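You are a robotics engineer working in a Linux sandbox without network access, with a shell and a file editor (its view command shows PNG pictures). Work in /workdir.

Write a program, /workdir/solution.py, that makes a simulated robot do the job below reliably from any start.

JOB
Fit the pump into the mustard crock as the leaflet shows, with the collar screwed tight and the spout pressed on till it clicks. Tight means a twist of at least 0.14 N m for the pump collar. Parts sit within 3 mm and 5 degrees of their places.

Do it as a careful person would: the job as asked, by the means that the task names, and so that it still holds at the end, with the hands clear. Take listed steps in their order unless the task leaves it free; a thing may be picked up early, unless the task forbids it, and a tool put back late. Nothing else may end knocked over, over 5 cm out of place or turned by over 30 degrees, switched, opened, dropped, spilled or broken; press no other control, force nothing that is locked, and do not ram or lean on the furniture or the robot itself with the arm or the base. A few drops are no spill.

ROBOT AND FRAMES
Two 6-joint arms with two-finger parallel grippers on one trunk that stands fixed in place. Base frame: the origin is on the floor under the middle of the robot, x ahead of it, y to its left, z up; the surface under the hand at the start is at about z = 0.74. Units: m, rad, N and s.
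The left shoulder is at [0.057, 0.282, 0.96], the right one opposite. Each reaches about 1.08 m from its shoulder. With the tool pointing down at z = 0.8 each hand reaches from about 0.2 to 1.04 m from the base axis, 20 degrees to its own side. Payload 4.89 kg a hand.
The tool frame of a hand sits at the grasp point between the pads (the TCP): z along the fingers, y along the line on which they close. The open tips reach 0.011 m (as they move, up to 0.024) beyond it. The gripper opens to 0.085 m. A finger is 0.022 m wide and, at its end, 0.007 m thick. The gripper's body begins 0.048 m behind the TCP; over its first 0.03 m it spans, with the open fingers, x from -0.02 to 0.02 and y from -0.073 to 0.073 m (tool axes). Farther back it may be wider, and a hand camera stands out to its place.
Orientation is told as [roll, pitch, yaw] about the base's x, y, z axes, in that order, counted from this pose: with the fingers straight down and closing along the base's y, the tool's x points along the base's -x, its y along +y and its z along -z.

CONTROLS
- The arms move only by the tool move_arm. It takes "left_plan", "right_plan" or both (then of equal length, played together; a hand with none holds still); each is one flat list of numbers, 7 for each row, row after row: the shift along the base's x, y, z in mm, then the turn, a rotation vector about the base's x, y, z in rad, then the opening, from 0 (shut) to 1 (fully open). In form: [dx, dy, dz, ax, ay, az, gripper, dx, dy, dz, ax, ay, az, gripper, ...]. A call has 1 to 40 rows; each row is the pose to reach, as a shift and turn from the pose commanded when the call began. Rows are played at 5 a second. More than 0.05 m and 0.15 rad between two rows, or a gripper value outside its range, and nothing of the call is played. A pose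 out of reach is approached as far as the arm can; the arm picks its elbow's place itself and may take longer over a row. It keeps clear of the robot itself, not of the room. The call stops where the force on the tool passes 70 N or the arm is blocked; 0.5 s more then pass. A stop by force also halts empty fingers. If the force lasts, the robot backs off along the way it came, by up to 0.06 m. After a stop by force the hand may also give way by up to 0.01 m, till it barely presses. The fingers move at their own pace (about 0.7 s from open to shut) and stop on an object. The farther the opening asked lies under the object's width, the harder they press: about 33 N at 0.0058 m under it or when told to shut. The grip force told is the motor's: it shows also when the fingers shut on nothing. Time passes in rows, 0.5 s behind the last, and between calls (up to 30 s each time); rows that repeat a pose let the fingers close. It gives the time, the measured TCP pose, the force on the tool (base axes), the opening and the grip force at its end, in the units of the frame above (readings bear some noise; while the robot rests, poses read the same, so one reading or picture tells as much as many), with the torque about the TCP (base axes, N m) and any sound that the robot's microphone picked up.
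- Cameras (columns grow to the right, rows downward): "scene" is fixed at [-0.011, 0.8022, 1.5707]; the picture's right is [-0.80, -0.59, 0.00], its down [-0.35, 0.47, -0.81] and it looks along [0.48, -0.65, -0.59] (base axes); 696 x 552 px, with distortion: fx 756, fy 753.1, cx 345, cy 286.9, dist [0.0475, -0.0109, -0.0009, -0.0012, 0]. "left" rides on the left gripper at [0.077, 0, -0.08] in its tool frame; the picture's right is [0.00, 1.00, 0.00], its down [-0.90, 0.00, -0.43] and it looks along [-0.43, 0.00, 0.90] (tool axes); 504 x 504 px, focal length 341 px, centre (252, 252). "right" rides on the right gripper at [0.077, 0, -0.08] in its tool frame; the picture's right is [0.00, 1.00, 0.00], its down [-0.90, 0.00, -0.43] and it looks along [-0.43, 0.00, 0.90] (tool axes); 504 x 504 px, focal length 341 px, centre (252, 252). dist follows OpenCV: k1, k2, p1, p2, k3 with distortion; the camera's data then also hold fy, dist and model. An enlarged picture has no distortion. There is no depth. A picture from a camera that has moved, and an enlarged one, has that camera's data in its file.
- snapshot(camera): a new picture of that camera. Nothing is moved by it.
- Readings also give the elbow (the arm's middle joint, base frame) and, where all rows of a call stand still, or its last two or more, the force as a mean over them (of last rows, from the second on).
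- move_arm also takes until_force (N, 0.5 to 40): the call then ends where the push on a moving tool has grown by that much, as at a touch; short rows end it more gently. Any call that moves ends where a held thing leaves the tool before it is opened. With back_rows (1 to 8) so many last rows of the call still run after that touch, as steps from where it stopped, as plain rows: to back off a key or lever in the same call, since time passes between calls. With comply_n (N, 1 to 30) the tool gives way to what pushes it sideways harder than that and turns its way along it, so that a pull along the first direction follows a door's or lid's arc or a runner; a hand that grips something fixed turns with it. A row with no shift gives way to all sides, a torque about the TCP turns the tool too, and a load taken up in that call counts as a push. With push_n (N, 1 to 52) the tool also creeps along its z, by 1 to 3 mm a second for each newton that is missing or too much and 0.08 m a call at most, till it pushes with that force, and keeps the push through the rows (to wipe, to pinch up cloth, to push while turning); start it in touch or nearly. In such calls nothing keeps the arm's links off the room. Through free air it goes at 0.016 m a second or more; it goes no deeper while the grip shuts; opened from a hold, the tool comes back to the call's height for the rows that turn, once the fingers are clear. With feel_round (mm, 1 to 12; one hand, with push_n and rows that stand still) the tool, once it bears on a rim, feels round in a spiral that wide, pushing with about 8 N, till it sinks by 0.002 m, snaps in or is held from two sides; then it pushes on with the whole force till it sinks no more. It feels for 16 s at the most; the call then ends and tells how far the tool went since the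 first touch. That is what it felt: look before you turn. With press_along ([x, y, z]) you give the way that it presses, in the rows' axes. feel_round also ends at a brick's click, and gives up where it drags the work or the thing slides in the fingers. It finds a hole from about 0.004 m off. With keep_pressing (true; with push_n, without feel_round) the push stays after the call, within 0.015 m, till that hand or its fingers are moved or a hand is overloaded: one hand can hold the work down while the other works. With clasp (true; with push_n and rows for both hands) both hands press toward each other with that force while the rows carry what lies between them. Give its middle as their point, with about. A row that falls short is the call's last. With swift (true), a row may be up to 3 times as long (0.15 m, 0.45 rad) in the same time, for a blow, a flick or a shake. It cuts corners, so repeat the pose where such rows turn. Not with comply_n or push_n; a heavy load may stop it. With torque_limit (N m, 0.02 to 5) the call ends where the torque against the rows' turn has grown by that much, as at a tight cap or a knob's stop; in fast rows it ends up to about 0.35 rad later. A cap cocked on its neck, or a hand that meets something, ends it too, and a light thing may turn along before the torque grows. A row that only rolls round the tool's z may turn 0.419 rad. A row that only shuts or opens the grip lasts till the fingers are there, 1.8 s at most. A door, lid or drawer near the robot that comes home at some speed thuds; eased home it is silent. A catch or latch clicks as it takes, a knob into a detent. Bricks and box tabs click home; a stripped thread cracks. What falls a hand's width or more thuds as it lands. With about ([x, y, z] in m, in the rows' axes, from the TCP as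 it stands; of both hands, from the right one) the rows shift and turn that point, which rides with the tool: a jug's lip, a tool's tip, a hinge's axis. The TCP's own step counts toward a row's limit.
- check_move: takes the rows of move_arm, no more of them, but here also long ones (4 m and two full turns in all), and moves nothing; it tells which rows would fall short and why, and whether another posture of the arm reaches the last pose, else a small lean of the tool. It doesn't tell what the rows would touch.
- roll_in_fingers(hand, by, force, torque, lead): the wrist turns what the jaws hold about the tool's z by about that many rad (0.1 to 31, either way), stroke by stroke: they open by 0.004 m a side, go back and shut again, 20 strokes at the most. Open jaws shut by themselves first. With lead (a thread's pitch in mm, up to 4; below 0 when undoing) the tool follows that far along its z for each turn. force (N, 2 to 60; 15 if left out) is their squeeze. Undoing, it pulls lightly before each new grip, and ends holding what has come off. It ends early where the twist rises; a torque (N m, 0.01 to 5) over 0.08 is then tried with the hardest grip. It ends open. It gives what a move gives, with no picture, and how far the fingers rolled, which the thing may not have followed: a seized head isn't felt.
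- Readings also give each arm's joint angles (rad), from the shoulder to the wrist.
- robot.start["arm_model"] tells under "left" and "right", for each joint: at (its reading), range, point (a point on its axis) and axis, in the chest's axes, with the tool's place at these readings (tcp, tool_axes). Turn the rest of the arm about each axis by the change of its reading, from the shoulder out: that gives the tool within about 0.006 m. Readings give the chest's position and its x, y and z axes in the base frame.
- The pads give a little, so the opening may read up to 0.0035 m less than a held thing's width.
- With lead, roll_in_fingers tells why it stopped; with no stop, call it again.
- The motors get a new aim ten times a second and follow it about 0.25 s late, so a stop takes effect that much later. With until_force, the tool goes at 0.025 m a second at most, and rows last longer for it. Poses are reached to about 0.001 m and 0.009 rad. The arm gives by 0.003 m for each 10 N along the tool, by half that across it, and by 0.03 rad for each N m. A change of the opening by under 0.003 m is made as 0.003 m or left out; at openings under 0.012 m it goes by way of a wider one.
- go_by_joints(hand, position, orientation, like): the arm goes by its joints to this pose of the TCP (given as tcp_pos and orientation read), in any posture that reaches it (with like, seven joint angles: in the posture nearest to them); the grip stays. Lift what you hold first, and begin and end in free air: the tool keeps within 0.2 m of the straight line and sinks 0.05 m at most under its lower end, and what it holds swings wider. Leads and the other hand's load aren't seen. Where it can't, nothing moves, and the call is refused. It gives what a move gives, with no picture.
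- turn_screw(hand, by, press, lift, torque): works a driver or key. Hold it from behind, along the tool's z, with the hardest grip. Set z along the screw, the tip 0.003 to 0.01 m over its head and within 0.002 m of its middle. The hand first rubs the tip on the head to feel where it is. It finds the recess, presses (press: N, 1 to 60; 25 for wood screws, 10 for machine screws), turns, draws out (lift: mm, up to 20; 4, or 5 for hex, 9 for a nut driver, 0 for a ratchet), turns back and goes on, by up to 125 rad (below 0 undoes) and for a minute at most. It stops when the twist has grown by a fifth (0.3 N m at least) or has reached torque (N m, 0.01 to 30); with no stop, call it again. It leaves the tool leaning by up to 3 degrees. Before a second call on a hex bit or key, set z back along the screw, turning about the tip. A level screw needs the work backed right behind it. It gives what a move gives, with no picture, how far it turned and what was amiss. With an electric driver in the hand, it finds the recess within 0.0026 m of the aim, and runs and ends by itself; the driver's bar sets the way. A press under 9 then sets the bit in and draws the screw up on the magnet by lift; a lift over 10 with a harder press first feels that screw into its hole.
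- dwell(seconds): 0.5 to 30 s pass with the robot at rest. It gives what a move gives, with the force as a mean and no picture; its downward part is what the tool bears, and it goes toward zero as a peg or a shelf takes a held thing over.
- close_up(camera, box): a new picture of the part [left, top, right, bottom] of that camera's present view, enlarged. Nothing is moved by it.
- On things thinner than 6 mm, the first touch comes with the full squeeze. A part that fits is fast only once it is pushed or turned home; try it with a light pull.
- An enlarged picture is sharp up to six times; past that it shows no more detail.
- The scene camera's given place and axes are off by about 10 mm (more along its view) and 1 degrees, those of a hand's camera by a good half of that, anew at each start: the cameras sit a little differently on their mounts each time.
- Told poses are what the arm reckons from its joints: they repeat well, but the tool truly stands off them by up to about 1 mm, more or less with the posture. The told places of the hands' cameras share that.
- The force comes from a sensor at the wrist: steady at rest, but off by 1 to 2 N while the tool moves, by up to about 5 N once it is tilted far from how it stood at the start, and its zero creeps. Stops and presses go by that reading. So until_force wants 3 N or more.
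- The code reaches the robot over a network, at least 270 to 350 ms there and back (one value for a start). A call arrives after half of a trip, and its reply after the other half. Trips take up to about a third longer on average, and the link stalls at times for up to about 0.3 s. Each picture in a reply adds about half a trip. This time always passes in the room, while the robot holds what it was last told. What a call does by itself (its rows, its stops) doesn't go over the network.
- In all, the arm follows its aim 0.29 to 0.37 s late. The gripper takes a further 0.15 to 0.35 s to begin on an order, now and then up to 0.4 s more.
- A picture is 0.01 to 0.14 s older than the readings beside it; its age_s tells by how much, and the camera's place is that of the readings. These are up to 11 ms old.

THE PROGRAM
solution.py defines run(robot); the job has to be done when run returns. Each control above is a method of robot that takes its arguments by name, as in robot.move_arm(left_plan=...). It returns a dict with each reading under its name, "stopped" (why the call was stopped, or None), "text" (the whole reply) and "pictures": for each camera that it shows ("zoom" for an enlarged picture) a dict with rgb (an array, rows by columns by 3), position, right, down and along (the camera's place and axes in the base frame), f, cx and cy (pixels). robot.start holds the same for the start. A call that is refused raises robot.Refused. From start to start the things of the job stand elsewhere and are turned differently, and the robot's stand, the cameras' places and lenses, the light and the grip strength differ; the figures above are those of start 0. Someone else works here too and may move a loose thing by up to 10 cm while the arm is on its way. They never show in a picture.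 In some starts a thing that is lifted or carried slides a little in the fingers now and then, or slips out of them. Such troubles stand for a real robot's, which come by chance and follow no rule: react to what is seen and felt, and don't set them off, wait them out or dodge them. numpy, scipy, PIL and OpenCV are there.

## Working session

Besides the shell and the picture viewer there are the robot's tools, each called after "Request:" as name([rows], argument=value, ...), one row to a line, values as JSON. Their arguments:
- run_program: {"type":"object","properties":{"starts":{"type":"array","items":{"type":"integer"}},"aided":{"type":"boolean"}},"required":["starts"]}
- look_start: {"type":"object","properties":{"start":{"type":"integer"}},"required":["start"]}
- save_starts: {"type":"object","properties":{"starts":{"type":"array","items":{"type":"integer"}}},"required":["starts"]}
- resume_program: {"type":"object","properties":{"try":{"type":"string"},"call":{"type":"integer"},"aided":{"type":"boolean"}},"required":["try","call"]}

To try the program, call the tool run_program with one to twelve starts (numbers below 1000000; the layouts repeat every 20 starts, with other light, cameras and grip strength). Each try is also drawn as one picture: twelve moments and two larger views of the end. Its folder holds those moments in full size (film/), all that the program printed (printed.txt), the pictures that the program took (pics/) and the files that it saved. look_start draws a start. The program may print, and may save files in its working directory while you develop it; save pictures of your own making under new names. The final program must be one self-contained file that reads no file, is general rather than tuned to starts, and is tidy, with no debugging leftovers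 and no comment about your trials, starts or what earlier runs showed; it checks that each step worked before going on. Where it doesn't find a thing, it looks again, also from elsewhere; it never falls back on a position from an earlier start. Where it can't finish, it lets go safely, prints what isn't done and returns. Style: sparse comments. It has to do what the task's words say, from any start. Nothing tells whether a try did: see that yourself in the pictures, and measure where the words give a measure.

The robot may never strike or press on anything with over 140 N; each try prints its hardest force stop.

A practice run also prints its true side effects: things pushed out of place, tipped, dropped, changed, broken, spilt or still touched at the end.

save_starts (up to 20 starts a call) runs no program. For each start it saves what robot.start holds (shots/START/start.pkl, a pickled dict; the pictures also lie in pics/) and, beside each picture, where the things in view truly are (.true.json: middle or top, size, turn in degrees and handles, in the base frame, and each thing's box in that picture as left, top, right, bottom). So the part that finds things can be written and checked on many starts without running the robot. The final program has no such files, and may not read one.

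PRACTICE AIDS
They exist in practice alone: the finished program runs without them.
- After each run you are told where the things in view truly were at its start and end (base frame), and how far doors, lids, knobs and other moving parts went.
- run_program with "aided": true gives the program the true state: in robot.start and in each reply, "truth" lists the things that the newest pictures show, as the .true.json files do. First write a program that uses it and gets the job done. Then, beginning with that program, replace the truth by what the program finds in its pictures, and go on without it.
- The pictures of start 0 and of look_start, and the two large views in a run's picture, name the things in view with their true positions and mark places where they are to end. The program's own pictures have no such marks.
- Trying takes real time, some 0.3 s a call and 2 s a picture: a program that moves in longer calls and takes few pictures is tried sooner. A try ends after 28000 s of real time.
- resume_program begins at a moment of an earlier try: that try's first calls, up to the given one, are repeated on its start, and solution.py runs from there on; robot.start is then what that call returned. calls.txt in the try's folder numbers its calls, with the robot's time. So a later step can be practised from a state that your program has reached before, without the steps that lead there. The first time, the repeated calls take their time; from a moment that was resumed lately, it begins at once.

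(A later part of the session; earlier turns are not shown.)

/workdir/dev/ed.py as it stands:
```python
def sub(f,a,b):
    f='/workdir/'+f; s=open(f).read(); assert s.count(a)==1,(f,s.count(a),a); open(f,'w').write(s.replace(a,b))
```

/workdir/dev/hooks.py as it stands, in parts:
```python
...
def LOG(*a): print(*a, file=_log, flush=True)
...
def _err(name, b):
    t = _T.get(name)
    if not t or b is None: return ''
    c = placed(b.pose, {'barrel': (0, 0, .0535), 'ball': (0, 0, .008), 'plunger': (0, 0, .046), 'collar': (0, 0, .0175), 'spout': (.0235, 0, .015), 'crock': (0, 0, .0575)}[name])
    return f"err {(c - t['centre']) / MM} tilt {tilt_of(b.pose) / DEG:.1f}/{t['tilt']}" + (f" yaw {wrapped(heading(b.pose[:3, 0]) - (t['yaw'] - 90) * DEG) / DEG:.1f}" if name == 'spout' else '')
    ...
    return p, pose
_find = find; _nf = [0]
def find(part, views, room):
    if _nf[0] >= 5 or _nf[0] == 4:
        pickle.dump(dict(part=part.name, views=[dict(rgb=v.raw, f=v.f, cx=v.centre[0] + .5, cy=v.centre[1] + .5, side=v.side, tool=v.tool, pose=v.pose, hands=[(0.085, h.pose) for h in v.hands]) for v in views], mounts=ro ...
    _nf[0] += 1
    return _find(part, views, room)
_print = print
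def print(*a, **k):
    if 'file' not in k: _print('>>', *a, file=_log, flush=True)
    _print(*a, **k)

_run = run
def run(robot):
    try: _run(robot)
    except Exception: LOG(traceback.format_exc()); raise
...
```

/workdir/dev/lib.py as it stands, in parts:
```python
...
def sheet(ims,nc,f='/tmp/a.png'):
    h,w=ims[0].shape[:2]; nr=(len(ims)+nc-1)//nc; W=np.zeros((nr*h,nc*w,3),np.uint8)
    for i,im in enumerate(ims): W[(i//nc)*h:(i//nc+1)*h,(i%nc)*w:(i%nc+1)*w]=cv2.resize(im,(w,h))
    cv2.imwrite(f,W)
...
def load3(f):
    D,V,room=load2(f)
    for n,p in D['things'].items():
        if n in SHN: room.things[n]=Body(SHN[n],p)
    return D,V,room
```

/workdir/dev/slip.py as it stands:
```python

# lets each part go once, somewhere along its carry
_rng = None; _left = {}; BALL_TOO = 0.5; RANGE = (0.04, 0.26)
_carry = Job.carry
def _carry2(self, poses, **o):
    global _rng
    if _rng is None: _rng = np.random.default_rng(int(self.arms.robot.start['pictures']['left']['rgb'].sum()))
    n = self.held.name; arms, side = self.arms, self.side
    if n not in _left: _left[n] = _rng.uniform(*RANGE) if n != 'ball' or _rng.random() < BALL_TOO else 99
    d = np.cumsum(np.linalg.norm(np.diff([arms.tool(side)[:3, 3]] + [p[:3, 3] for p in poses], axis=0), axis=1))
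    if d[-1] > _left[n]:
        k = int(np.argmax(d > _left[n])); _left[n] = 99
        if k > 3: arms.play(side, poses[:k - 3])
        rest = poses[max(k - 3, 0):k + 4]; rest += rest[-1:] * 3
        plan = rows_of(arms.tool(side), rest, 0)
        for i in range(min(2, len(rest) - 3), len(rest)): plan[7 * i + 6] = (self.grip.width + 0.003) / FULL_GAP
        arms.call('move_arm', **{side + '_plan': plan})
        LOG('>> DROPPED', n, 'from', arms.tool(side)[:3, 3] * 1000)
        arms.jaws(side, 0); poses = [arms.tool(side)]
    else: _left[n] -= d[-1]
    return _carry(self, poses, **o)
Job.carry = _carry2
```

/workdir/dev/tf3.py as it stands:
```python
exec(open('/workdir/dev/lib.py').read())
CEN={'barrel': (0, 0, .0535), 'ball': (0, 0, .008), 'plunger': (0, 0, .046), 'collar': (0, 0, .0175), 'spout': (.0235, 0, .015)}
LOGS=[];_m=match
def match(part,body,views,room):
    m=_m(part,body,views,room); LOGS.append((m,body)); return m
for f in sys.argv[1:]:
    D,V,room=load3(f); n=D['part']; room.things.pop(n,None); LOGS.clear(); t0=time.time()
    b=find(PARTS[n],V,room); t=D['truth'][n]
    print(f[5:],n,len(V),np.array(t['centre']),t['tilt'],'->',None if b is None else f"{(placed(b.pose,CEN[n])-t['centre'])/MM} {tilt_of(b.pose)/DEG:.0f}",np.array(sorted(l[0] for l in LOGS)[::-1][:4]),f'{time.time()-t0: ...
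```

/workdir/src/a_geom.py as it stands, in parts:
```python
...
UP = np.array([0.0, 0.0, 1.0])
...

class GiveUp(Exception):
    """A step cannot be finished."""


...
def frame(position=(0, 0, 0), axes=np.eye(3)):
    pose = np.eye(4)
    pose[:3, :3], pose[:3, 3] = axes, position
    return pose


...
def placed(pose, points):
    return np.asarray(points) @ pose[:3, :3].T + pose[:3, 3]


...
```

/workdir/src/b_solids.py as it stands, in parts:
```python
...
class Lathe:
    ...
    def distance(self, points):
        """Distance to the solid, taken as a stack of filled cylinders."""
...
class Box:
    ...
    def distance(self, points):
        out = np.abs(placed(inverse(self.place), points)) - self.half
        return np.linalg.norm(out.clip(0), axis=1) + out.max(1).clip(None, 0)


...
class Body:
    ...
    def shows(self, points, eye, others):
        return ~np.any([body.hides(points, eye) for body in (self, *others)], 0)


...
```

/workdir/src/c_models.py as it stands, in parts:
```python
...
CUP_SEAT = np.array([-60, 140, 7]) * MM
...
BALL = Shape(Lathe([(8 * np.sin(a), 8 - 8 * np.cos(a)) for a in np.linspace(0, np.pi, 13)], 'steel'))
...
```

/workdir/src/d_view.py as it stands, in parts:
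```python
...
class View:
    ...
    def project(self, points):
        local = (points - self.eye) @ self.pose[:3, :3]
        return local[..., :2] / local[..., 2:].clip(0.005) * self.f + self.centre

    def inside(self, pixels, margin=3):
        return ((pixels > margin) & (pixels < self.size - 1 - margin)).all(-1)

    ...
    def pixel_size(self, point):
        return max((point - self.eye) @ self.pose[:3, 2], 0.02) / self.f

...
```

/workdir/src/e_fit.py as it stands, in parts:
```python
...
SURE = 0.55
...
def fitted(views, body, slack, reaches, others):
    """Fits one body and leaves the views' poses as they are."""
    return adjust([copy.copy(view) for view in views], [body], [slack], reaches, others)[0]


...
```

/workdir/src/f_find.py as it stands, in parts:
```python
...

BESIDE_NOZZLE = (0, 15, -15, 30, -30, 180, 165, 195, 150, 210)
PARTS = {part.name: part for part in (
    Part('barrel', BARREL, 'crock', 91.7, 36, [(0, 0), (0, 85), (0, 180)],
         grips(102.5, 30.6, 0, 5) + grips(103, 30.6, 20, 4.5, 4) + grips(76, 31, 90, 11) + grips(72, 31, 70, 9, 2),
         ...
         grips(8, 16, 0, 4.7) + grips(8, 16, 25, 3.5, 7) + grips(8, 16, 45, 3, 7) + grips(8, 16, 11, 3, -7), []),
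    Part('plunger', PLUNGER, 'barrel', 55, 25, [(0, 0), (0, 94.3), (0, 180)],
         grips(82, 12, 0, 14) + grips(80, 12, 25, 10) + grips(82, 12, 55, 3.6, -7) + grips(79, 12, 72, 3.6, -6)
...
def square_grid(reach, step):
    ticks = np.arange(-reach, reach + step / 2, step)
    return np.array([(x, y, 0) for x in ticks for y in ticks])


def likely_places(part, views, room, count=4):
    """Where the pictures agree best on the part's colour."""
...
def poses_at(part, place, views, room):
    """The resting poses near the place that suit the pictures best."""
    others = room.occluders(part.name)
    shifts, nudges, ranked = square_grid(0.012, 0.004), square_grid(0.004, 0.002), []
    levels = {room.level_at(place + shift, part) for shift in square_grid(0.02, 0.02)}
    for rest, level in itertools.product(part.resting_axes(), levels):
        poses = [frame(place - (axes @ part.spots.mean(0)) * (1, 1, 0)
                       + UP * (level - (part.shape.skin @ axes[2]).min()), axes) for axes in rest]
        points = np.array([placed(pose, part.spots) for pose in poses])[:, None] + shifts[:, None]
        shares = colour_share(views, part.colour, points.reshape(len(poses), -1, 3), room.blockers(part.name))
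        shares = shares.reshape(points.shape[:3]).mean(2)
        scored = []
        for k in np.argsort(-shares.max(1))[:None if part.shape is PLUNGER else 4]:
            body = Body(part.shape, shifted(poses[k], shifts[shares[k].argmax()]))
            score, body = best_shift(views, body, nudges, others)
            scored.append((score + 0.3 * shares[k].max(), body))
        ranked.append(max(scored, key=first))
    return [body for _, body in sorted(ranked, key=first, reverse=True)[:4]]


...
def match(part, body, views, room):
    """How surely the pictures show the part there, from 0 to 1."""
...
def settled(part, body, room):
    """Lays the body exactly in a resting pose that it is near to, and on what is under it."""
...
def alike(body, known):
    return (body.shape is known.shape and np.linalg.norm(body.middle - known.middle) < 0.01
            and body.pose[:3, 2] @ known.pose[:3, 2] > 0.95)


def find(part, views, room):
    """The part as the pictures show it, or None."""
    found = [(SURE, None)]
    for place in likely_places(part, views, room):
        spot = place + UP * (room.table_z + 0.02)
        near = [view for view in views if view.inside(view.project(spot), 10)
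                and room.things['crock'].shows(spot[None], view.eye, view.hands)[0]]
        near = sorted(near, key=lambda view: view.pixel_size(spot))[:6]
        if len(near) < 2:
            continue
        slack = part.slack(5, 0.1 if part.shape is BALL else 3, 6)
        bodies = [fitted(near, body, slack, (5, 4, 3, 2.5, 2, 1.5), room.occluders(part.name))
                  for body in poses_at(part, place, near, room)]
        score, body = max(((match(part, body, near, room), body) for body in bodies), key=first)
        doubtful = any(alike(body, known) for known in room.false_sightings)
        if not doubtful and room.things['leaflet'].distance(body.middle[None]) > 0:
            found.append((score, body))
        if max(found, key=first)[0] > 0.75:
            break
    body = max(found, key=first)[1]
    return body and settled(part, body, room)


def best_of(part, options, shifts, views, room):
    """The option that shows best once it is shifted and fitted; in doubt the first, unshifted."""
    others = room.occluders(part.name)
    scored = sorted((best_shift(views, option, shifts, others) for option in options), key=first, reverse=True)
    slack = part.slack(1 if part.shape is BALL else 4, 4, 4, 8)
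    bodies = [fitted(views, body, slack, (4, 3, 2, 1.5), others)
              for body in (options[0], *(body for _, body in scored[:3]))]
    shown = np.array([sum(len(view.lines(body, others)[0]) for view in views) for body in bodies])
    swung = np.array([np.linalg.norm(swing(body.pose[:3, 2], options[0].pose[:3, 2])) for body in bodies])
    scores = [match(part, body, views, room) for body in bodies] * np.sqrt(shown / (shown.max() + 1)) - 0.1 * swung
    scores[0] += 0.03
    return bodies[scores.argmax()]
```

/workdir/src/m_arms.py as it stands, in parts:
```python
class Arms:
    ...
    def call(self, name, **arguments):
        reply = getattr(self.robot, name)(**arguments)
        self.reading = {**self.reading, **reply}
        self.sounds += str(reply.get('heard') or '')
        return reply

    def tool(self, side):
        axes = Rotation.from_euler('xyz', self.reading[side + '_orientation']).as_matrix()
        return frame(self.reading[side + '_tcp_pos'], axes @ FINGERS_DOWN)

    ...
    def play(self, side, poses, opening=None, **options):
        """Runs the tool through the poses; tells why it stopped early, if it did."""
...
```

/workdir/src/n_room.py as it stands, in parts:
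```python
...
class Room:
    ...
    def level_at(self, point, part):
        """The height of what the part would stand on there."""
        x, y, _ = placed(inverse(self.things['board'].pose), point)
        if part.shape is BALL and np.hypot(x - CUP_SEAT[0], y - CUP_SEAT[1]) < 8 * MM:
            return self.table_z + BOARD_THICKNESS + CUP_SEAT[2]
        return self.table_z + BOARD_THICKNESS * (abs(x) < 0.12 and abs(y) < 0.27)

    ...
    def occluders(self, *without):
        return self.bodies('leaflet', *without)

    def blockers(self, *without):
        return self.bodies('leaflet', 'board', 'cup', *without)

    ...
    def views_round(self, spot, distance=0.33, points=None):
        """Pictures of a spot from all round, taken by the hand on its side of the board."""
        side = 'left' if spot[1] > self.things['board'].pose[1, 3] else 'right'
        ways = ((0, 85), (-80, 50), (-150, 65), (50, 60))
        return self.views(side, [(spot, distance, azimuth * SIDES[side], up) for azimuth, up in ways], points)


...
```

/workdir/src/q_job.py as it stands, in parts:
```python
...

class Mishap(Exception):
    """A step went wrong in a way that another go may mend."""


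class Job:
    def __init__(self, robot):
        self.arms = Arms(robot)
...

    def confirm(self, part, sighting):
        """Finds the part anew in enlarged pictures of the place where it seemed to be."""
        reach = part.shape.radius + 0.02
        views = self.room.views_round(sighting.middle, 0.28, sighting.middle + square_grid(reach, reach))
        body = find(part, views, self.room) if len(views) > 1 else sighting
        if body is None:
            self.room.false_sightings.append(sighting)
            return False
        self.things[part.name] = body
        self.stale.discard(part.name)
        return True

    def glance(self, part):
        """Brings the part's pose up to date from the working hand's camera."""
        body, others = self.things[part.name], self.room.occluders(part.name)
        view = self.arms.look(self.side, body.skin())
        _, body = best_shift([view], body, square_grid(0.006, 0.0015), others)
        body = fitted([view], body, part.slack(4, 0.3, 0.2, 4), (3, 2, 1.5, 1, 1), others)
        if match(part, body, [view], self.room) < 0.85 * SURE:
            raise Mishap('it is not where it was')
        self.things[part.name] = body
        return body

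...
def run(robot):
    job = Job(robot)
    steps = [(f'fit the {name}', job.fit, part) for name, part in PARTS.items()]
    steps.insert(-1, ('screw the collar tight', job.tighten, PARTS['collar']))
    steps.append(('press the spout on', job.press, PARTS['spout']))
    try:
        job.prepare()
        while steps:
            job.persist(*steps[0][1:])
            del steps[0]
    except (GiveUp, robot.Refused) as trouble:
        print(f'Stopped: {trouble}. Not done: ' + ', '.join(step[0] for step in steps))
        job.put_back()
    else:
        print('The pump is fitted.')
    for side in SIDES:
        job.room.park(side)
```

Request:
run_program(starts=[300,303,304,308,309,313,315,318], aided=true)

```text
start 300: the program ran to its end; ended at 935 s after 545 calls; force stops 0; side effects: none; picture: runs/024_start300/film.png
truly, at the start (base frame, m): pump barrel middle [0.657, 0.18, 0.805], turned 132.0 degrees; valve ball middle [0.532, 0.125, 0.767], turned -90.0 degrees; pump plunger middle [0.526, 0.229, 0.798], turned -143.0 degrees; pump collar middle [0.638, -0.191, 0.769], turned 14.0 degrees; pump spout middle [0.509, -0.211, 0.767], turned 101.0 degrees; mustard crock middle [0.592, -0.015, 0.809], turned -90.0 degrees; blue prep board middle [0.592, -0.015, 0.771], turned -90.0 degrees
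truly, at the end (base frame, m): pump barrel middle [0.64, 0.133, 0.806], turned 151.0 degrees; valve ball middle [0.532, 0.125, 0.767], turned -90.0 degrees; pump plunger middle [0.526, 0.229, 0.798], turned -143.0 degrees; pump collar middle [0.638, -0.191, 0.769], turned 14.0 degrees; pump spout middle [0.509, -0.211, 0.767], turned 101.0 degrees
barrel: it slipped out of the fingers
barrel: there is no way to take it
barrel: it shows nowhere else
Stopped: the barrel was not found. Not done: fit the barrel, fit the ball, fit the plunger, fit the collar, screw the collar tight, fit the spout, press the spout on

start 303: the program ran to its end; ended at 110 s after 69 calls; force stops 0; side effects: none; picture: runs/024_start303/film.png
truly, at the start (base frame, m): pump barrel middle [0.691, 0.03, 0.805], turned 41.0 degrees; valve ball middle [0.532, 0.025, 0.767], turned -90.0 degrees; pump plunger middle [0.539, 0.138, 0.798], turned -131.0 degrees; pump collar middle [0.631, -0.326, 0.769], turned 65.0 degrees; pump spout middle [0.485, -0.263, 0.767], turned -113.0 degrees; mustard crock middle [0.592, -0.115, 0.809], turned -90.0 degrees; blue prep board middle [0.592, -0.115, 0.771], turned -90.0 degrees; mustard pump leaflet middle [0.833, -0.061, 0.873], turned -90.0 degrees
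truly, at the end (base frame, m): pump barrel middle [0.705, 0.084, 0.767], turned -32.0 degrees; valve ball middle [0.532, 0.025, 0.767], turned -90.0 degrees; pump plunger middle [0.539, 0.138, 0.798], turned -131.0 degrees; pump collar middle [0.631, -0.326, 0.769], turned 65.0 degrees; pump spout middle [0.485, -0.263, 0.767], turned -113.0 degrees
Stopped: row 1 steps farther than a row can; nothing moved. Not done: fit the barrel, fit the ball, fit the plunger, fit the collar, screw the collar tight, fit the spout, press the spout on

start 304: the program ran to its end; ended at 2540 s after 1496 calls; force stops 0; side effects: pump ball on the floor; picture: runs/024_start304/film.png
truly, at the start (base frame, m): pump barrel middle [0.642, 0.207, 0.805], turned -90.0 degrees; valve ball middle [0.582, 0.175, 0.767], turned -90.0 degrees; pump plunger middle [0.536, 0.155, 0.798], turned 54.0 degrees; pump collar middle [0.702, -0.21, 0.769], turned -171.0 degrees; pump spout middle [0.522, -0.182, 0.767], turned -3.0 degrees; mustard crock middle [0.642, 0.035, 0.809], turned -90.0 degrees; blue prep board middle [0.642, 0.035, 0.771], turned -90.0 degrees
truly, at the end (base frame, m): pump barrel middle [0.642, 0.035, 0.828], turned -90.0 degrees; pump plunger middle [0.536, 0.155, 0.798], turned 54.0 degrees; pump collar middle [0.702, -0.21, 0.769], turned -171.0 degrees; pump spout middle [0.522, -0.182, 0.767], turned -3.0 degrees
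barrel: it slipped out of the fingers
barrel: it slipped out of the fingers
barrel: it slipped out of the fingers
ball: it slipped out of the fingers
ball: the jaws did not close on it
ball: it shows nowhere else
ball: the jaws did not close on it
ball: it shows nowhere else
ball: the jaws did not close on it
ball: it shows nowhere else
ball: the jaws did not close on it
ball: it shows nowhere else
ball: the jaws did not close on it
Stopped: the ball went wrong too often. Not done: fit the ball, fit the plunger, fit the collar, screw the collar tight, fit the spout, press the spout on

start 308: the program ran to its end; ended at 928 s after 496 calls; force stops 0; side effects: none; picture: runs/024_start308/film.png
truly, at the start (base frame, m): pump barrel middle [0.739, 0.124, 0.805], turned 95.0 degrees; valve ball middle [0.582, 0.075, 0.767], turned -90.0 degrees; pump plunger middle [0.629, 0.067, 0.798], turned 86.0 degrees; pump collar middle [0.748, -0.203, 0.769], turned -85.0 degrees; pump spout middle [0.597, -0.195, 0.767], turned 53.0 degrees; mustard crock middle [0.642, -0.065, 0.809], turned -90.0 degrees; blue prep board middle [0.642, -0.065, 0.771], turned -90.0 degrees
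truly, at the end (base frame, m): pump plunger middle [0.642, -0.066, 0.873], turned 70.0 degrees; pump collar middle [0.642, -0.065, 0.872], turned -82.0 degrees; pump spout middle [0.618, -0.066, 0.92], turned -90.0 degrees
barrel: it slipped out of the fingers
plunger: it slipped out of the fingers
collar: it slipped out of the fingers
spout: it slipped out of the fingers
The pump is fitted.

start 309: the program ran to its end; ended at 1989 s after 1165 calls; force stops 0; side effects: none; picture: runs/024_start309/film.png
truly, at the start (base frame, m): pump barrel middle [0.675, 0.277, 0.805], turned -81.0 degrees; valve ball middle [0.532, 0.175, 0.767], turned -90.0 degrees; pump plunger middle [0.478, -0.041, 0.798], turned -87.0 degrees; pump collar middle [0.688, -0.164, 0.769], turned 144.0 degrees; pump spout middle [0.445, -0.177, 0.752], turned -70.0 degrees; mustard crock middle [0.592, 0.035, 0.809], turned -90.0 degrees; mustard pump leaflet middle [0.861, 0.019, 0.873], turned -90.0 degrees; blue prep board middle [0.592, 0.035, 0.771], turned -90.0 degrees
truly, at the end (base frame, m): pump barrel middle [0.592, 0.035, 0.828], turned -85.0 degrees; pump plunger middle [0.478, -0.041, 0.798], turned -87.0 degrees; pump collar middle [0.688, -0.164, 0.769], turned 144.0 degrees; pump spout middle [0.445, -0.177, 0.752], turned -70.0 degrees
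barrel: it slipped out of the fingers
ball: it slipped out of the fingers
ball: the fingers are not round it
ball: there is no way to take it
ball: it shows nowhere else
ball: the fingers are not round it
ball: there is no way to take it
ball: it shows nowhere else
ball: the fingers are not round it
ball: there is no way to take it
ball: it shows nowhere else
Stopped: the ball went wrong too often. Not done: fit the ball, fit the plunger, fit the collar, screw the collar tight, fit the spout, press the spout on

start 313: the program ran to its end; ended at 438 s after 257 calls; force stops 0; side effects: none; picture: runs/024_start313/film.png
truly, at the start (base frame, m): pump barrel middle [0.617, 0.177, 0.805], turned -46.0 degrees; valve ball middle [0.532, 0.125, 0.767], turned -90.0 degrees; pump plunger middle [0.542, 0.251, 0.798], turned 167.0 degrees; pump collar middle [0.624, -0.184, 0.769], turned -22.0 degrees; pump spout middle [0.492, -0.175, 0.767], turned -146.0 degrees; mustard crock middle [0.592, -0.015, 0.809], turned -90.0 degrees; mustard pump leaflet middle [0.849, 0.107, 0.873], turned -85.0 degrees; blue prep board middle [0.592, -0.015, 0.771], turned -90.0 degrees
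truly, at the end (base frame, m): pump barrel middle [0.602, 0.098, 0.801], turned -51.0 degrees; valve ball middle [0.532, 0.125, 0.767], turned -90.0 degrees; pump plunger middle [0.542, 0.251, 0.798], turned 167.0 degrees; pump collar middle [0.624, -0.184, 0.769], turned -22.0 degrees; pump spout middle [0.492, -0.175, 0.767], turned -146.0 degrees
barrel: it slipped out of the fingers
Stopped: the barrel was not found. Not done: fit the barrel, fit the ball, fit the plunger, fit the collar, screw the collar tight, fit the spout, press the spout on

start 315: the program ran to its end; ended at 2165 s after 1302 calls; force stops 0; side effects: pump ball on the floor; picture: runs/024_start315/film.png
truly, at the start (base frame, m): pump barrel middle [0.75, 0.176, 0.805], turned 93.0 degrees; valve ball middle [0.582, 0.175, 0.767], turned -90.0 degrees; pump plunger middle [0.587, 0.26, 0.798], turned -172.0 degrees; pump collar middle [0.71, -0.14, 0.769], turned -54.0 degrees; pump spout middle [0.605, -0.247, 0.767], turned 12.0 degrees; mustard crock middle [0.642, 0.035, 0.809], turned -90.0 degrees; blue prep board middle [0.642, 0.035, 0.771], turned -90.0 degrees
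truly, at the end (base frame, m): pump barrel middle [0.642, 0.035, 0.828], turned 35.0 degrees; pump plunger middle [0.587, 0.26, 0.798], turned -172.0 degrees; pump collar middle [0.71, -0.14, 0.769], turned -54.0 degrees; pump spout middle [0.605, -0.247, 0.767], turned 12.0 degrees
barrel: it slipped out of the fingers
ball: it slipped out of the fingers
ball: the fingers are not round it
ball: it shows nowhere else
ball: the fingers are not round it
ball: there is no way to take it
ball: it shows nowhere else
ball: the fingers are not round it
ball: it shows nowhere else
ball: the fingers are not round it
ball: it shows nowhere else
Stopped: the ball went wrong too often. Not done: fit the ball, fit the plunger, fit the collar, screw the collar tight, fit the spout, press the spout on

start 318: the program ran to its end; ended at 1449 s after 776 calls; force stops 0; side effects: none; picture: runs/024_start318/film.png
truly, at the start (base frame, m): pump barrel middle [0.707, 0.273, 0.805], turned -132.0 degrees; valve ball middle [0.582, 0.175, 0.767], turned -90.0 degrees; pump plunger middle [0.618, 0.169, 0.798], turned -102.0 degrees; pump collar middle [0.653, -0.223, 0.769], turned -123.0 degrees; pump spout middle [0.557, -0.204, 0.767], turned 177.0 degrees; mustard crock middle [0.642, 0.035, 0.809], turned -90.0 degrees; blue prep board middle [0.642, 0.035, 0.771], turned -90.0 degrees
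truly, at the end (base frame, m): pump plunger middle [0.642, 0.036, 0.873], turned -101.0 degrees; pump collar middle [0.642, 0.035, 0.872], turned -110.0 degrees; pump spout middle [0.619, 0.036, 0.92], turned -90.0 degrees
barrel: it slipped out of the fingers
barrel: it slipped out of the fingers
ball: it slipped out of the fingers
ball: the fingers are not round it
plunger: it slipped out of the fingers
collar: it slipped out of the fingers
spout: it is not where it was
spout: it slipped out of the fingers
spout: it slipped out of the fingers
The pump is fitted.
```

```bash
cd /workdir; for s in 300 313 304 309 315 318 308; do echo "## $s"; grep -E "DROPPED|^located|plan none|>> lay|^   \[.*stop|ball o" runs/024_start$s/log.txt | cut -c1-130 | head -9; done; python3 - <<'E'
import cv2,numpy as np,glob
ims=[]
for s in (300,313):
    f=sorted(glob.glob(f'/workdir/runs/024_start{s}/film/*'))
    print(f[-3:])
E
```

```text
## 300
>> DROPPED barrel from [643.1 140.  946.5]
located barrel None err [235.6 194.3 -47.6] tilt 85.0/9 [875.5 327.6 758.4]
plan none barrel 0.0s
located barrel it shows nowhere else  None
located barrel the barrel was not found  None
## 313
>> DROPPED barrel from [ 599.6   41.9 1001.5]
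located barrel the barrel was not found  None
## 304
   [97] stop left stopped in row 5 (left hand): the held thing left  None [640.8 207.8 896.8] [-0.3, -0.1, -0.4] -0.01
located barrel None err [-0.6  0.7  0.8] tilt 0.0/0 [641.4 209.  805.9]
>> DROPPED barrel from [640.8 208.6 923.2]
located barrel None err [0.3 0.2 0.8] tilt 0.0/0 [641.4 209.4 805.9]
   [285] stop left stopped in row 7 (left hand): the held thing left  None [640.5 209.3 922.8] [-0.3, -0.4, -0.1] -0.01
located barrel None err [0.2 0.2 0.8] tilt 0.0/0 [642.3 207.5 805.9]
   [437] stop left None thud, thud, thud [597.9 160.9 955.3] [-0.7, 0.4, 0.2] 0.0
>> DROPPED ball from [597.9 160.9 955.3]
  ball o22 False 0.37 [-0.776, -1.21, 0.008]
## 309
>> DROPPED barrel from [660.5 234.  942.7]
located barrel None err [0.1 0.6 0.8] tilt 0.0/0 [667.1 254.8 805.9]
   [264] stop left None thud [524.8 166.  954.5] [0.0, -0.2, 0.5] -0.04
>> DROPPED ball from [524.8 166.  954.5]
  ball o14 False 0.36 [0.631, 0.15, 0.76]
located ball None err [-99.   25.    7.2] tilt 0.0/131 [532.1 175.  767.2]
  ball o17 False 0.34 [0.631, 0.15, 0.76]
located ball None err [0.1 0.8 0.2] tilt 0.0/131 [631.1 150.8 760.2]
plan none ball 0.3s
## 315
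   [100] stop left None thud [ 672.3   74.4 1003. ] [-0.1, -0.1, 0.2] 0.0
>> DROPPED barrel from [ 672.3   74.4 1003. ]
located barrel None err [1.4 1.  1.4] tilt 0.0/0 [696.4 108.2 806.5]
   [256] stop left None thud [585.7 140.2 956.2] [0.0, 0.2, 0.1] -0.01
>> DROPPED ball from [585.7 140.2 956.2]
   [258] stop left None thud, thud, thud [585.7 140.3 956.2] [0.0, 0.3, 0.0] -0.01
  ball o14 False 0.33 [0.0, 0.941, 0.008]
located ball None err [ 582.5 -765.4  759.8] tilt 0.0/91 [582.6 175.6 767.8]
  ball o17 False 0.35 [0.0, 0.941, 0.008]
## 318
>> DROPPED barrel from [694.5 231.6 942.2]
located barrel None err [-0.2  1.   0.5] tilt 0.0/0 [699.9 250.2 805.6]
   [201] stop left stopped in row 14 (left hand): the held thing left thud [ 694.6  233.8 1032.2] [-0.1, 0.3, -0.4] 0.0
located barrel None err [-0.2  1.1  0.5] tilt 0.0/0 [698.9 250.4 805.6]
>> DROPPED ball from [570.4 175.7 836.3]
  ball o18 False 0.36 [0.594, 0.125, 0.76]
located ball None err [-12.3  50.7   6.8] tilt 0.0/50 [581.8 175.7 766.8]
  ball o21 False 0.36 [0.594, 0.125, 0.76]
located ball None err [ 0.5 -0.  -0.2] tilt 0.0/50 [594.6 125.  759.8]
## 308
   [100] stop left None thud [682.6  13.6 987. ] [0.3, -0.2, -0.2] -0.01
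>> DROPPED barrel from [682.6  13.6 987. ]
located barrel None err [-0.1 -0.1  0.6] tilt 0.0/0 [696.9  41.1 805.7]
  ball o18 True 0.86 [0.643, -0.065, 0.81]
   [308] stop left None thud [ 631.3   34.  1019.2] [0.1, 0.5, 0.4] 0.0
>> DROPPED plunger from [ 631.3   34.  1019.2]
located plunger None err [-0.3 -0.1  0.1] tilt 0.0/0 [628.7  66.9 798.1]
   [463] stop right None thud [ 747.7 -203.2  977.5] [-1.0, 0.0, 0.2] 0.0
>> DROPPED collar from [ 747.7 -203.2  977.5]
['/workdir/runs/024_start300/film/09_735s.png', '/workdir/runs/024_start300/film/10_822s.png', '/workdir/runs/024_start300/film/11_935s.png']
['/workdir/runs/024_start313/film/09_315s.png', '/workdir/runs/024_start313/film/10_369s.png', '/workdir/runs/024_start313/film/11_438s.png']
```

```bash
cd /workdir; cat > dev/fv.py <<'E'
exec(open('/workdir/dev/lib.py').read())
ims=[]
for f in sys.argv[1:]:
    D,V,room=load3(f); t=D['truth'][D['part']]; p=np.array(t['centre']); print(t['centre'],t['tilt'],t['yaw'],len(V))
    for v in [v for v in V if v.inside(v.project(p),10)][:4]:
        c=v.project(p); h=int(0.1/v.pixel_size(p)); im=((v.raw/255.)**0.75*255).astype(np.uint8)[:,:,::-1]
        im=cv2.warpAffine(np.ascontiguousarray(im),np.float32([[1,0,h-c[0]],[0,1,h-c[1]]]),(2*h,2*h))
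        ims.append(cv2.resize(im,(300,300),interpolation=cv2.INTER_CUBIC)[::-1,::-1])
sheet(ims,4)
E
python3 dev/fv.py runs/024_start300/find05.pkl runs/024_start313/find05.pkl runs/024_start309/find09.pkl
```

```text
[0.64, 0.133, 0.806] 9 151.0 4
[0.602, 0.098, 0.801] 31 -51.0 4
[0.631, 0.15, 0.76] 131 -168.0 4
```

View /tmp/a.png

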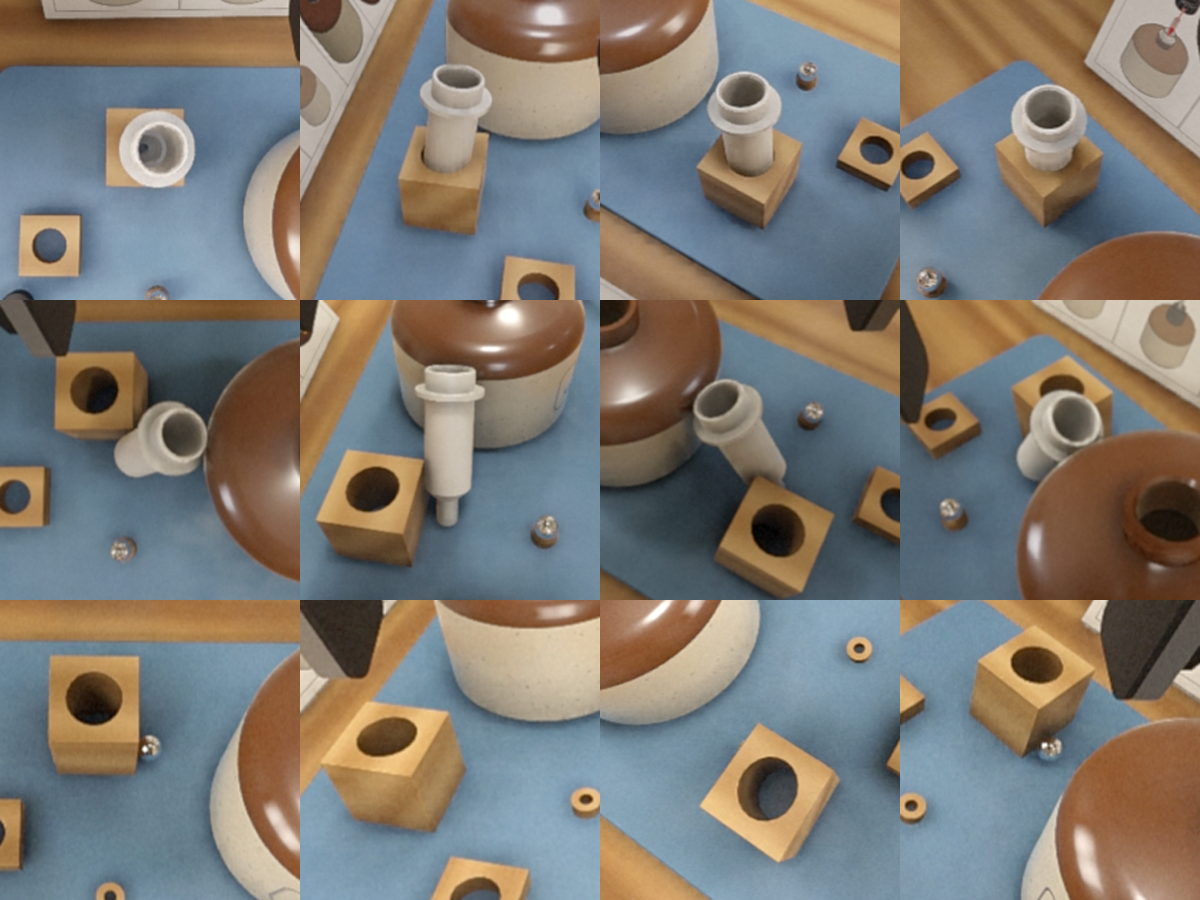

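```bash
cd /workdir; tail -4 runs/024_start303/log.txt | cut -c1-150; python3 - <<'E'
exec(open('dev/ed.py').read())
sub('src/f_find.py',"[(0, 0), (0, 85), (0, 180)],","[(0, 0), (0, 85), (0, 180), *LEANING],")
sub('src/f_find.py',"[(0, 0), (0, 94.3), (0, 180)],","[(0, 0), (0, 94.3), (0, 180), *LEANING],")
sub('src/f_find.py',"BESIDE_NOZZLE = (","LEANING = [(0, pitch) for pitch in (10, 22, 34, 46, 58, 72, 108)]\nBESIDE_NOZZLE = (")
E
sed -i "s/    D,V,room=load3(f); n=D\['part'\];/    D,V,room=load3(f); n=D['part']; Z='Z' if V[0].f>400 else '';/; s/print(f\[5:\],n,len(V),/print(f[9:-4],n,len(V),Z,/" dev/tf3.py
export OMP_NUM_THREADS=1; (python3 dev/tf3.py runs/024_start300/find0[5-8].pkl runs/024_start313/find0[5-6].pkl runs/024_start308/find{05,06,07,08,09,10,11,12}.pkl > /tmp/0.txt & python3 dev/tf3.py runs/024_start309/find{05,06,07,08,09,10}.pkl runs/024_start318/find{05,06,09,10,11,12,13,14,15,16,17,18}.pkl >/tmp/1.txt; wait); cat /tmp/0.txt /tmp/1.txt
```

```text
  grasp None gap 30.9
   [96] stop left stopped in row 1 (left hand): the held thing left  None [689.6  27.6 924.7] [-0.5, 0.0, -0.7] -0.02
>> Stopped: row 1 steps farther than a row can; nothing moved. Not done: fit the barrel, fit the ball, fit the plunger, fit the collar, screw the coll
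end [('barrel', [0.705, 0.084, 0.767], -32.0, 90), ('ball', [0.532, 0.025, 0.767], -90.0, 0), ('plunger', [0.539, 0.138, 0.798], -131.0, 0), ('collar'
start300/find05 barrel 4  [0.64 0.13 0.81] 9 -> [-0.05  0.69 -0.45] 10 [0.86 0.66 0.5  0.39] 1s
start300/find06 barrel 4 Z [0.64 0.13 0.81] 9 -> [-1.54 -5.07  0.15] 3 [0.67 0.46 0.44 0.44] 4s
start300/find07 barrel 4  [0.64 0.13 0.81] 9 -> [-0.05  0.69 -0.45] 10 [0.86 0.66 0.5  0.39] 1s
start300/find08 barrel 16  [0.64 0.13 0.81] 9 -> [235.35 193.83 -47.56] 85 [0.57 0.56 0.55 0.52] 4s
start313/find05 barrel 4  [0.6 0.1 0.8] 31 -> [ 0.16  0.87 -1.13] 31 [0.88 0.77 0.56 0.49] 1s
start313/find06 barrel 16  [0.6 0.1 0.8] 31 -> [ 0.15  0.63 -1.08] 31 [0.92 0.8  0.59 0.51] 3s
start308/find05 barrel 4  [0.7  0.04 0.81] 0 -> [ 0.24 -0.14  0.64] 0 [0.82 0.78 0.53 0.48] 1s
start308/find06 barrel 4 Z [0.7  0.04 0.81] 0 -> [-0.12 -0.11  0.64] 0 [0.85 0.73 0.62 0.44] 1s
start308/find07 plunger 4  [0.63 0.07 0.8 ] 0 -> [-0.07  0.    0.14] 0 [0.91 0.71 0.61 0.54] 4s
start308/find08 plunger 4 Z [0.63 0.07 0.8 ] 0 -> [-0.26 -0.06  0.14] 0 [0.93 0.61 0.48 0.47] 4s
start308/find09 collar 4  [ 0.75 -0.21  0.77] 0 -> [-0.36 -0.12  0.64] 0 [0.87 0.67 0.64 0.62] 1s
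start308/find10 collar 4 Z [ 0.75 -0.21  0.77] 0 -> [-0.28 -0.33  0.64] 0 [0.83 0.52 0.51 0.51] 1s
start308/find11 spout 4  [ 0.59 -0.19  0.77] 0 -> [-0.21  0.5   0.14] 0 [0.9  0.88 0.65 0.6 ] 1s
start308/find12 spout 4 Z [ 0.59 -0.19  0.77] 0 -> [-0.28  0.1   0.14] 0 [0.9  0.8  0.71 0.56] 1s
start309/find05 barrel 4  [0.67 0.25 0.81] 0 -> [0.08 0.43 0.81] 0 [0.88 0.74 0.59 0.56] 1s
start309/find06 barrel 4 Z [0.67 0.25 0.81] 0 -> [0.05 0.59 0.81] 0 [0.85 0.69 0.56 0.42] 1s
start309/find07 ball 4  [0.63 0.15 0.76] 131 -> [-99.21  25.17   7.18] 0 [0.92 0.61] 0s
start309/find08 ball 4 Z [0.63 0.15 0.76] 131 -> [-98.97  24.96   7.18] 0 [0.8  0.35] 1s
start309/find09 ball 4  [0.63 0.15 0.76] 131 -> [-98.68  25.19   7.18] 0 [0.93 0.58] 0s
start309/find10 ball 4 Z [0.63 0.15 0.76] 131 -> [0.15 0.77 0.18] 0 [0.65] 0s
start318/find05 barrel 4  [0.7  0.25 0.81] 0 -> [-0.26  0.91  0.47] 0 [0.88 0.71 0.57 0.55] 2s
start318/find06 barrel 4 Z [0.7  0.25 0.81] 0 -> [-0.16  0.97  0.47] 0 [0.85 0.67 0.51 0.42] 1s
start318/find09 ball 4  [0.59 0.12 0.76] 50 -> [-12.2   50.52   6.84] 0 [0.92 0.54] 0s
start318/find10 ball 4 Z [0.59 0.12 0.76] 50 -> [-12.31  50.71   6.84] 0 [0.78 0.32] 1s
start318/find11 ball 4  [0.59 0.12 0.76] 50 -> [-12.09  50.51   6.84] 0 [0.93 0.6 ] 0s
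start318/find12 ball 4 Z [0.59 0.12 0.76] 50 -> [-12.05  50.58   6.84] 0 [0.75 0.64 0.22] 1s
start318/find13 plunger 4  [0.62 0.17 0.8 ] 0 -> [-0.22  0.33 -0.04] 0 [0.88 0.71 0.58 0.57] 4s
start318/find14 plunger 4 Z [0.62 0.17 0.8 ] 0 -> [-0.07  0.43 -0.04] 0 [0.92 0.54 0.53 0.46] 4s
start318/find15 collar 4  [ 0.65 -0.12  0.77] 0 -> [-0.47 -0.06  0.46] 0 [0.86 0.55 0.54 0.52] 1s
start318/find16 collar 4 Z [ 0.65 -0.12  0.77] 0 -> [-0.48  0.11  0.46] 0 [0.83 0.4  0.4  0.4 ] 1s
start318/find17 spout 4  [ 0.61 -0.16  0.77] 0 -> [-0.64 -0.   -0.04] 0 [0.89 0.87 0.82 0.6 ] 1s
start318/find18 spout 4 Z [ 0.61 -0.16  0.77] 0 -> [-0.87 -0.48 -0.04] 0 [0.91 0.73 0.73 0.49] 1s
```

```bash
cd /workdir; python3 - <<'E'
exec(open('dev/ed.py').read())
sub('src/m_arms.py','''        reply = getattr(self.robot, name)(**arguments)
''','''        try:
            reply = getattr(self.robot, name)(**arguments)
        except self.robot.Refused as refusal:
            raise Mishap(refusal) from refusal
''')
sub('src/q_job.py','''class Mishap(Exception):
    """A step went wrong in a way that another go may mend."""


''','')
sub('src/a_geom.py','''class GiveUp(Exception):
''','''class Mishap(Exception):
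    """A step went wrong in a way that another go may mend."""


class GiveUp(Exception):
''')
sub('src/q_job.py','except (GiveUp, robot.Refused) as trouble:','except (GiveUp, Mishap) as trouble:')
sub('src/f_find.py','sorted(ranked, key=first, reverse=True)[:4]]','sorted(ranked, key=first, reverse=True)[:6]]')
s=open('src/f_find.py').read()
a=s.index('def find(part'); b=s.index('def best_of(')
s=s[:a]+'''def best_fit(part, guesses, views, room):
    """The guess that shows best once it is fitted, after its score."""
    slack = part.slack(5, 0.1 if part.shape is BALL else 3, 6)
    bodies = [fitted(views, body, slack, (5, 4, 3, 2.5, 2, 1.5), room.occluders(part.name)) for body in guesses]
    score, body = max(((match(part, body, views, room), body) for body in bodies), key=first)
    return score, settled(part, body, room)


def find(part, views, room):
    """The part as the pictures show it, or None."""
    found = [(SURE, None)]
    for place in likely_places(part, views, room):
        spot = place + UP * (room.table_z + 0.02)
        near = [view for view in views if view.inside(view.project(spot), 10)
                and room.things['crock'].shows(spot[None], view.eye, view.hands)[0]]
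        near = sorted(near, key=lambda view: view.pixel_size(spot))[:6]
        if len(near) < 2:
            continue
        score, body = best_fit(part, poses_at(part, place, near, room), near, room)
        doubtful = any(alike(body, known) for known in room.false_sightings)
        if not doubtful and room.things['leaflet'].distance(body.middle[None]) > 0:
            found.append((score, body))
            if score > 0.75:
                break
    return max(found, key=first)[1]


'''+s[b:]
open('src/f_find.py','w').write(s)
s=open('src/q_job.py').read()
a=s.index('    def confirm('); b=s.index('    def glance(')
s=s[:a]+'''    def confirm(self, part, body):
        """Fits the part anew to enlarged pictures of the place where it seems to be."""
        room, reach = self.room, part.shape.radius + 0.02
        views = room.views_round(body.middle, 0.28, body.middle + square_grid(reach, reach))
        if len(views) > 1:
            place = placed(body.pose, part.spots.mean(0)) * (1, 1, 0)
            score, better = best_fit(part, [body, *poses_at(part, place, views, room)], views, room)
            if score < 1.15 * SURE:
                room.false_sightings.append(body)
                return False
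            body = better
        self.things[part.name] = body
        self.stale.discard(part.name)
        return True

'''+s[b:]
open('src/q_job.py','w').write(s)
s=open('dev/hooks.py').read()
a=s.index("_find = find;"); b=s.index("_print = print")
s=s[:a]+'''_find = find; _nf = [0]
def _dumpv(part, views, room):
    if _nf[0] >= 4:
        pickle.dump(dict(part=part.name, views=[dict(rgb=v.raw, f=v.f, cx=v.centre[0] + .5, cy=v.centre[1] + .5, side=v.side, tool=v.tool, pose=v.pose, hands=[(0.085, h.pose) for h in v.hands]) for v in views], mounts=room.arms.mounts, things={n: b.pose for n, b in room.things.items()}, truth=dict(_T), reading={k: v for k, v in room.arms.reading.items() if k != 'pictures'}), open(f'find{_nf[0]:02d}.pkl', 'wb'))
    _nf[0] += 1
def find(part, views, room):
    _dumpv(part, views, room)
    return _find(part, views, room)
_bf = best_fit
def best_fit(part, guesses, views, room):
    r = _bf(part, guesses, views, room)
    if views[0].f > 400: LOG(f'>> confirm find{_nf[0]:02d} {r[0]:.2f}', _err(part.name, r[1])); _dumpv(part, views, room)
    return r
'''+s[b:]
open('dev/hooks.py','w').write(s)
s=open('dev/slip.py').read()
s=s.replace("        if k > 3: arms.play(side, poses[:k - 3])\n","        if k > 3 and arms.play(side, poses[:k - 3]): return _carry(self, [arms.tool(side)])\n")
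open('dev/slip.py','w').write(s)
E
cat > dev/ballput.py <<'E'

_fetch = Job.fetch; _k = [0]
def _fetch2(self, part):
    _fetch(self, part)
    if part.name == 'ball':
        rng = np.random.default_rng(int(self.arms.robot.start['pictures']['left']['rgb'].sum()) + _k[0]); _k[0] += 1
        if _k[0] > 4: raise GiveUp('enough')
        while True:
            p = placed(self.things['board'].pose, (rng.uniform(-0.28, 0.08), rng.uniform(-0.1, 0.42), 0)); p[2] = self.room.level_at(p, part)
            if (p[2] < 0.746) == (_k[0] % 2) and min(b.distance(p[None] + UP * 0.008) for b in self.room.bodies('board')) > 0.045 and self.things['board'].distance(p[None]) not in (0.01,): break
        self.source = frame(p) @ frame(axes=self.source[:3, :3]); LOG('>> PUT', p * 1000)
        raise Mishap('put')
Job.fetch = _fetch2
E
dev/mk.sh dev/hooks.py dev/ballput.py
```

```text
1773 solution.py
```

Request:
run_program(starts=[320,323,324,328], aided=true)

```text
start 320: the program ran to its end; ended at 1511 s after 857 calls; force stops 0; side effects: none; picture: runs/025_start320/film.png
truly, at the start (base frame, m): pump barrel middle [0.657, 0.18, 0.805], turned 132.0 degrees; valve ball middle [0.532, 0.125, 0.767], turned -90.0 degrees; pump plunger middle [0.526, 0.229, 0.798], turned -143.0 degrees; pump collar middle [0.638, -0.191, 0.769], turned 14.0 degrees; pump spout middle [0.509, -0.211, 0.767], turned 101.0 degrees; mustard crock middle [0.592, -0.015, 0.809], turned -90.0 degrees; blue prep board middle [0.592, -0.015, 0.771], turned -90.0 degrees
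truly, at the end (base frame, m): pump barrel middle [0.593, -0.015, 0.828], turned 132.0 degrees; valve ball middle [0.491, 0.18, 0.76], turned -91.0 degrees; pump plunger middle [0.526, 0.229, 0.798], turned -143.0 degrees; pump collar middle [0.638, -0.191, 0.769], turned 14.0 degrees; pump spout middle [0.509, -0.211, 0.767], turned 101.0 degrees
ball: put
ball: the fingers are not round it
ball: put
ball: the fingers are not round it
ball: it shows nowhere else
ball: the fingers are not round it
ball: put
ball: the fingers are not round it
ball: put
ball: the fingers are not round it
Stopped: the ball went wrong too often. Not done: fit the ball, fit the plunger, fit the collar, screw the collar tight, fit the spout, press the spout on

start 323: the program ran to its end; ended at 930 s after 523 calls; force stops 0; side effects: none; picture: runs/025_start323/film.png
truly, at the start (base frame, m): pump barrel middle [0.691, 0.03, 0.805], turned 41.0 degrees; valve ball middle [0.532, 0.025, 0.767], turned -90.0 degrees; pump plunger middle [0.539, 0.138, 0.798], turned -131.0 degrees; pump collar middle [0.631, -0.326, 0.769], turned 65.0 degrees; pump spout middle [0.485, -0.263, 0.767], turned -113.0 degrees; mustard crock middle [0.592, -0.115, 0.809], turned -90.0 degrees; blue prep board middle [0.592, -0.115, 0.771], turned -90.0 degrees; mustard pump leaflet middle [0.833, -0.061, 0.873], turned -90.0 degrees
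truly, at the end (base frame, m): pump barrel middle [0.592, -0.115, 0.828], turned 34.0 degrees; valve ball middle [0.655, 0.131, 0.76], turned -91.0 degrees; pump plunger middle [0.539, 0.138, 0.798], turned -131.0 degrees; pump collar middle [0.631, -0.326, 0.769], turned 65.0 degrees; pump spout middle [0.485, -0.263, 0.767], turned -113.0 degrees
ball: put
ball: the fingers are not round it
ball: put
ball: put
ball: the fingers are not round it
ball: put
ball: the fingers are not round it
Stopped: enough. Not done: fit the ball, fit the plunger, fit the collar, screw the collar tight, fit the spout, press the spout on

start 324: the program ran to its end; ended at 1148 s after 658 calls; force stops 0; side effects: none; picture: runs/025_start324/film.png
truly, at the start (base frame, m): pump barrel middle [0.642, 0.207, 0.805], turned -90.0 degrees; valve ball middle [0.582, 0.175, 0.767], turned -90.0 degrees; pump plunger middle [0.536, 0.155, 0.798], turned 54.0 degrees; pump collar middle [0.702, -0.21, 0.769], turned -171.0 degrees; pump spout middle [0.522, -0.182, 0.767], turned -3.0 degrees; mustard crock middle [0.642, 0.035, 0.809], turned -90.0 degrees; blue prep board middle [0.642, 0.035, 0.771], turned -90.0 degrees
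truly, at the end (base frame, m): pump barrel middle [0.642, 0.035, 0.828], turned -90.0 degrees; valve ball middle [0.557, 0.296, 0.76], turned -90.0 degrees; pump plunger middle [0.536, 0.155, 0.798], turned 54.0 degrees; pump collar middle [0.702, -0.21, 0.769], turned -171.0 degrees; pump spout middle [0.522, -0.182, 0.767], turned -3.0 degrees
ball: put
ball: it is not where it was
ball: put
ball: it is not where it was
ball: put
ball: it is not where it was
ball: put
ball: it is not where it was
Stopped: enough. Not done: fit the ball, fit the plunger, fit the collar, screw the collar tight, fit the spout, press the spout on

start 328: the program ran to its end; ended at 1609 s after 922 calls; force stops 0; side effects: none; picture: runs/025_start328/film.png
truly, at the start (base frame, m): pump barrel middle [0.739, 0.124, 0.805], turned 95.0 degrees; valve ball middle [0.582, 0.075, 0.767], turned -90.0 degrees; pump plunger middle [0.629, 0.067, 0.798], turned 86.0 degrees; pump collar middle [0.748, -0.203, 0.769], turned -85.0 degrees; pump spout middle [0.597, -0.195, 0.767], turned 53.0 degrees; mustard crock middle [0.642, -0.065, 0.809], turned -90.0 degrees; blue prep board middle [0.642, -0.065, 0.771], turned -90.0 degrees; mustard pump leaflet middle [0.9, -0.096, 0.873], turned -88.0 degrees
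truly, at the end (base frame, m): pump barrel middle [0.643, -0.065, 0.828], turned 82.0 degrees; valve ball middle [0.554, 0.129, 0.76], turned -90.0 degrees; pump plunger middle [0.629, 0.067, 0.798], turned 86.0 degrees; pump collar middle [0.748, -0.203, 0.769], turned -85.0 degrees; pump spout middle [0.597, -0.195, 0.767], turned 53.0 degrees
barrel: it slipped out of the fingers
ball: put
ball: put
ball: the fingers are not round it
ball: it is not where it was
ball: there is no way to take it
ball: it shows nowhere else
ball: the fingers are not round it
ball: put
ball: put
ball: the fingers are not round it
Stopped: the ball went wrong too often. Not done: fit the ball, fit the plunger, fit the collar, screw the collar tight, fit the spout, press the spout on
```

```bash
cd /workdir; cat > dev/tb.py <<'E'
exec(open('/workdir/dev/lib.py').read())
def cases():
    for f in sorted(glob.glob('/workdir/runs/025_start*/find*.pkl')+glob.glob('/workdir/runs/024_start3[01][489]/find*.pkl')):
        D,V,room=load3(f)
        if D['part']!='ball' or len(V)>20: continue
        room.things.pop('ball',None)
        t=np.array(D['truth']['ball']['centre']); cup=placed(room.things['board'].pose,CUP_SEAT+UP*0.008)
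        for kind,p in (('table' if t[2]<0.755 else 'board' if t[2]<0.764 else 'incup',t),('CUP',cup)):
            if kind=='CUP' and np.linalg.norm(t-cup)<0.02 or p[2]<0.7: continue
            vs=[v for v in V if v.inside(v.project(p),25) and all(b.shows(p[None],v.eye,v.hands)[0] for b in room.blockers('ball'))]
            vs=sorted(vs,key=lambda v:v.pixel_size(p))[:6]
            if len(vs)>1: yield f[14:-4],kind,p,vs,room
if __name__=='__main__':
    ims=[]; seen=set()
    for tag,kind,p,vs,room in cases():
        key=(tag[:12],kind,vs[0].f>400)
        if key in seen or tag[:12] not in('025_start320','025_start324','025_start328'): continue
        seen.add(key)
        for v in vs[:2]:
            c=v.project(p); h=int(0.02/v.pixel_size(p)); im=v.raw[:,:,::-1]
            im=cv2.warpAffine(np.ascontiguousarray(im),np.float32([[1,0,h-c[0]],[0,1,h-c[1]]]),(2*h,2*h))
            ims.append(cv2.resize(im,(120,120),interpolation=cv2.INTER_CUBIC)[::-1,::-1])
    sheet(ims,12)
E
python3 dev/tb.py
```

```text
(no output)
```

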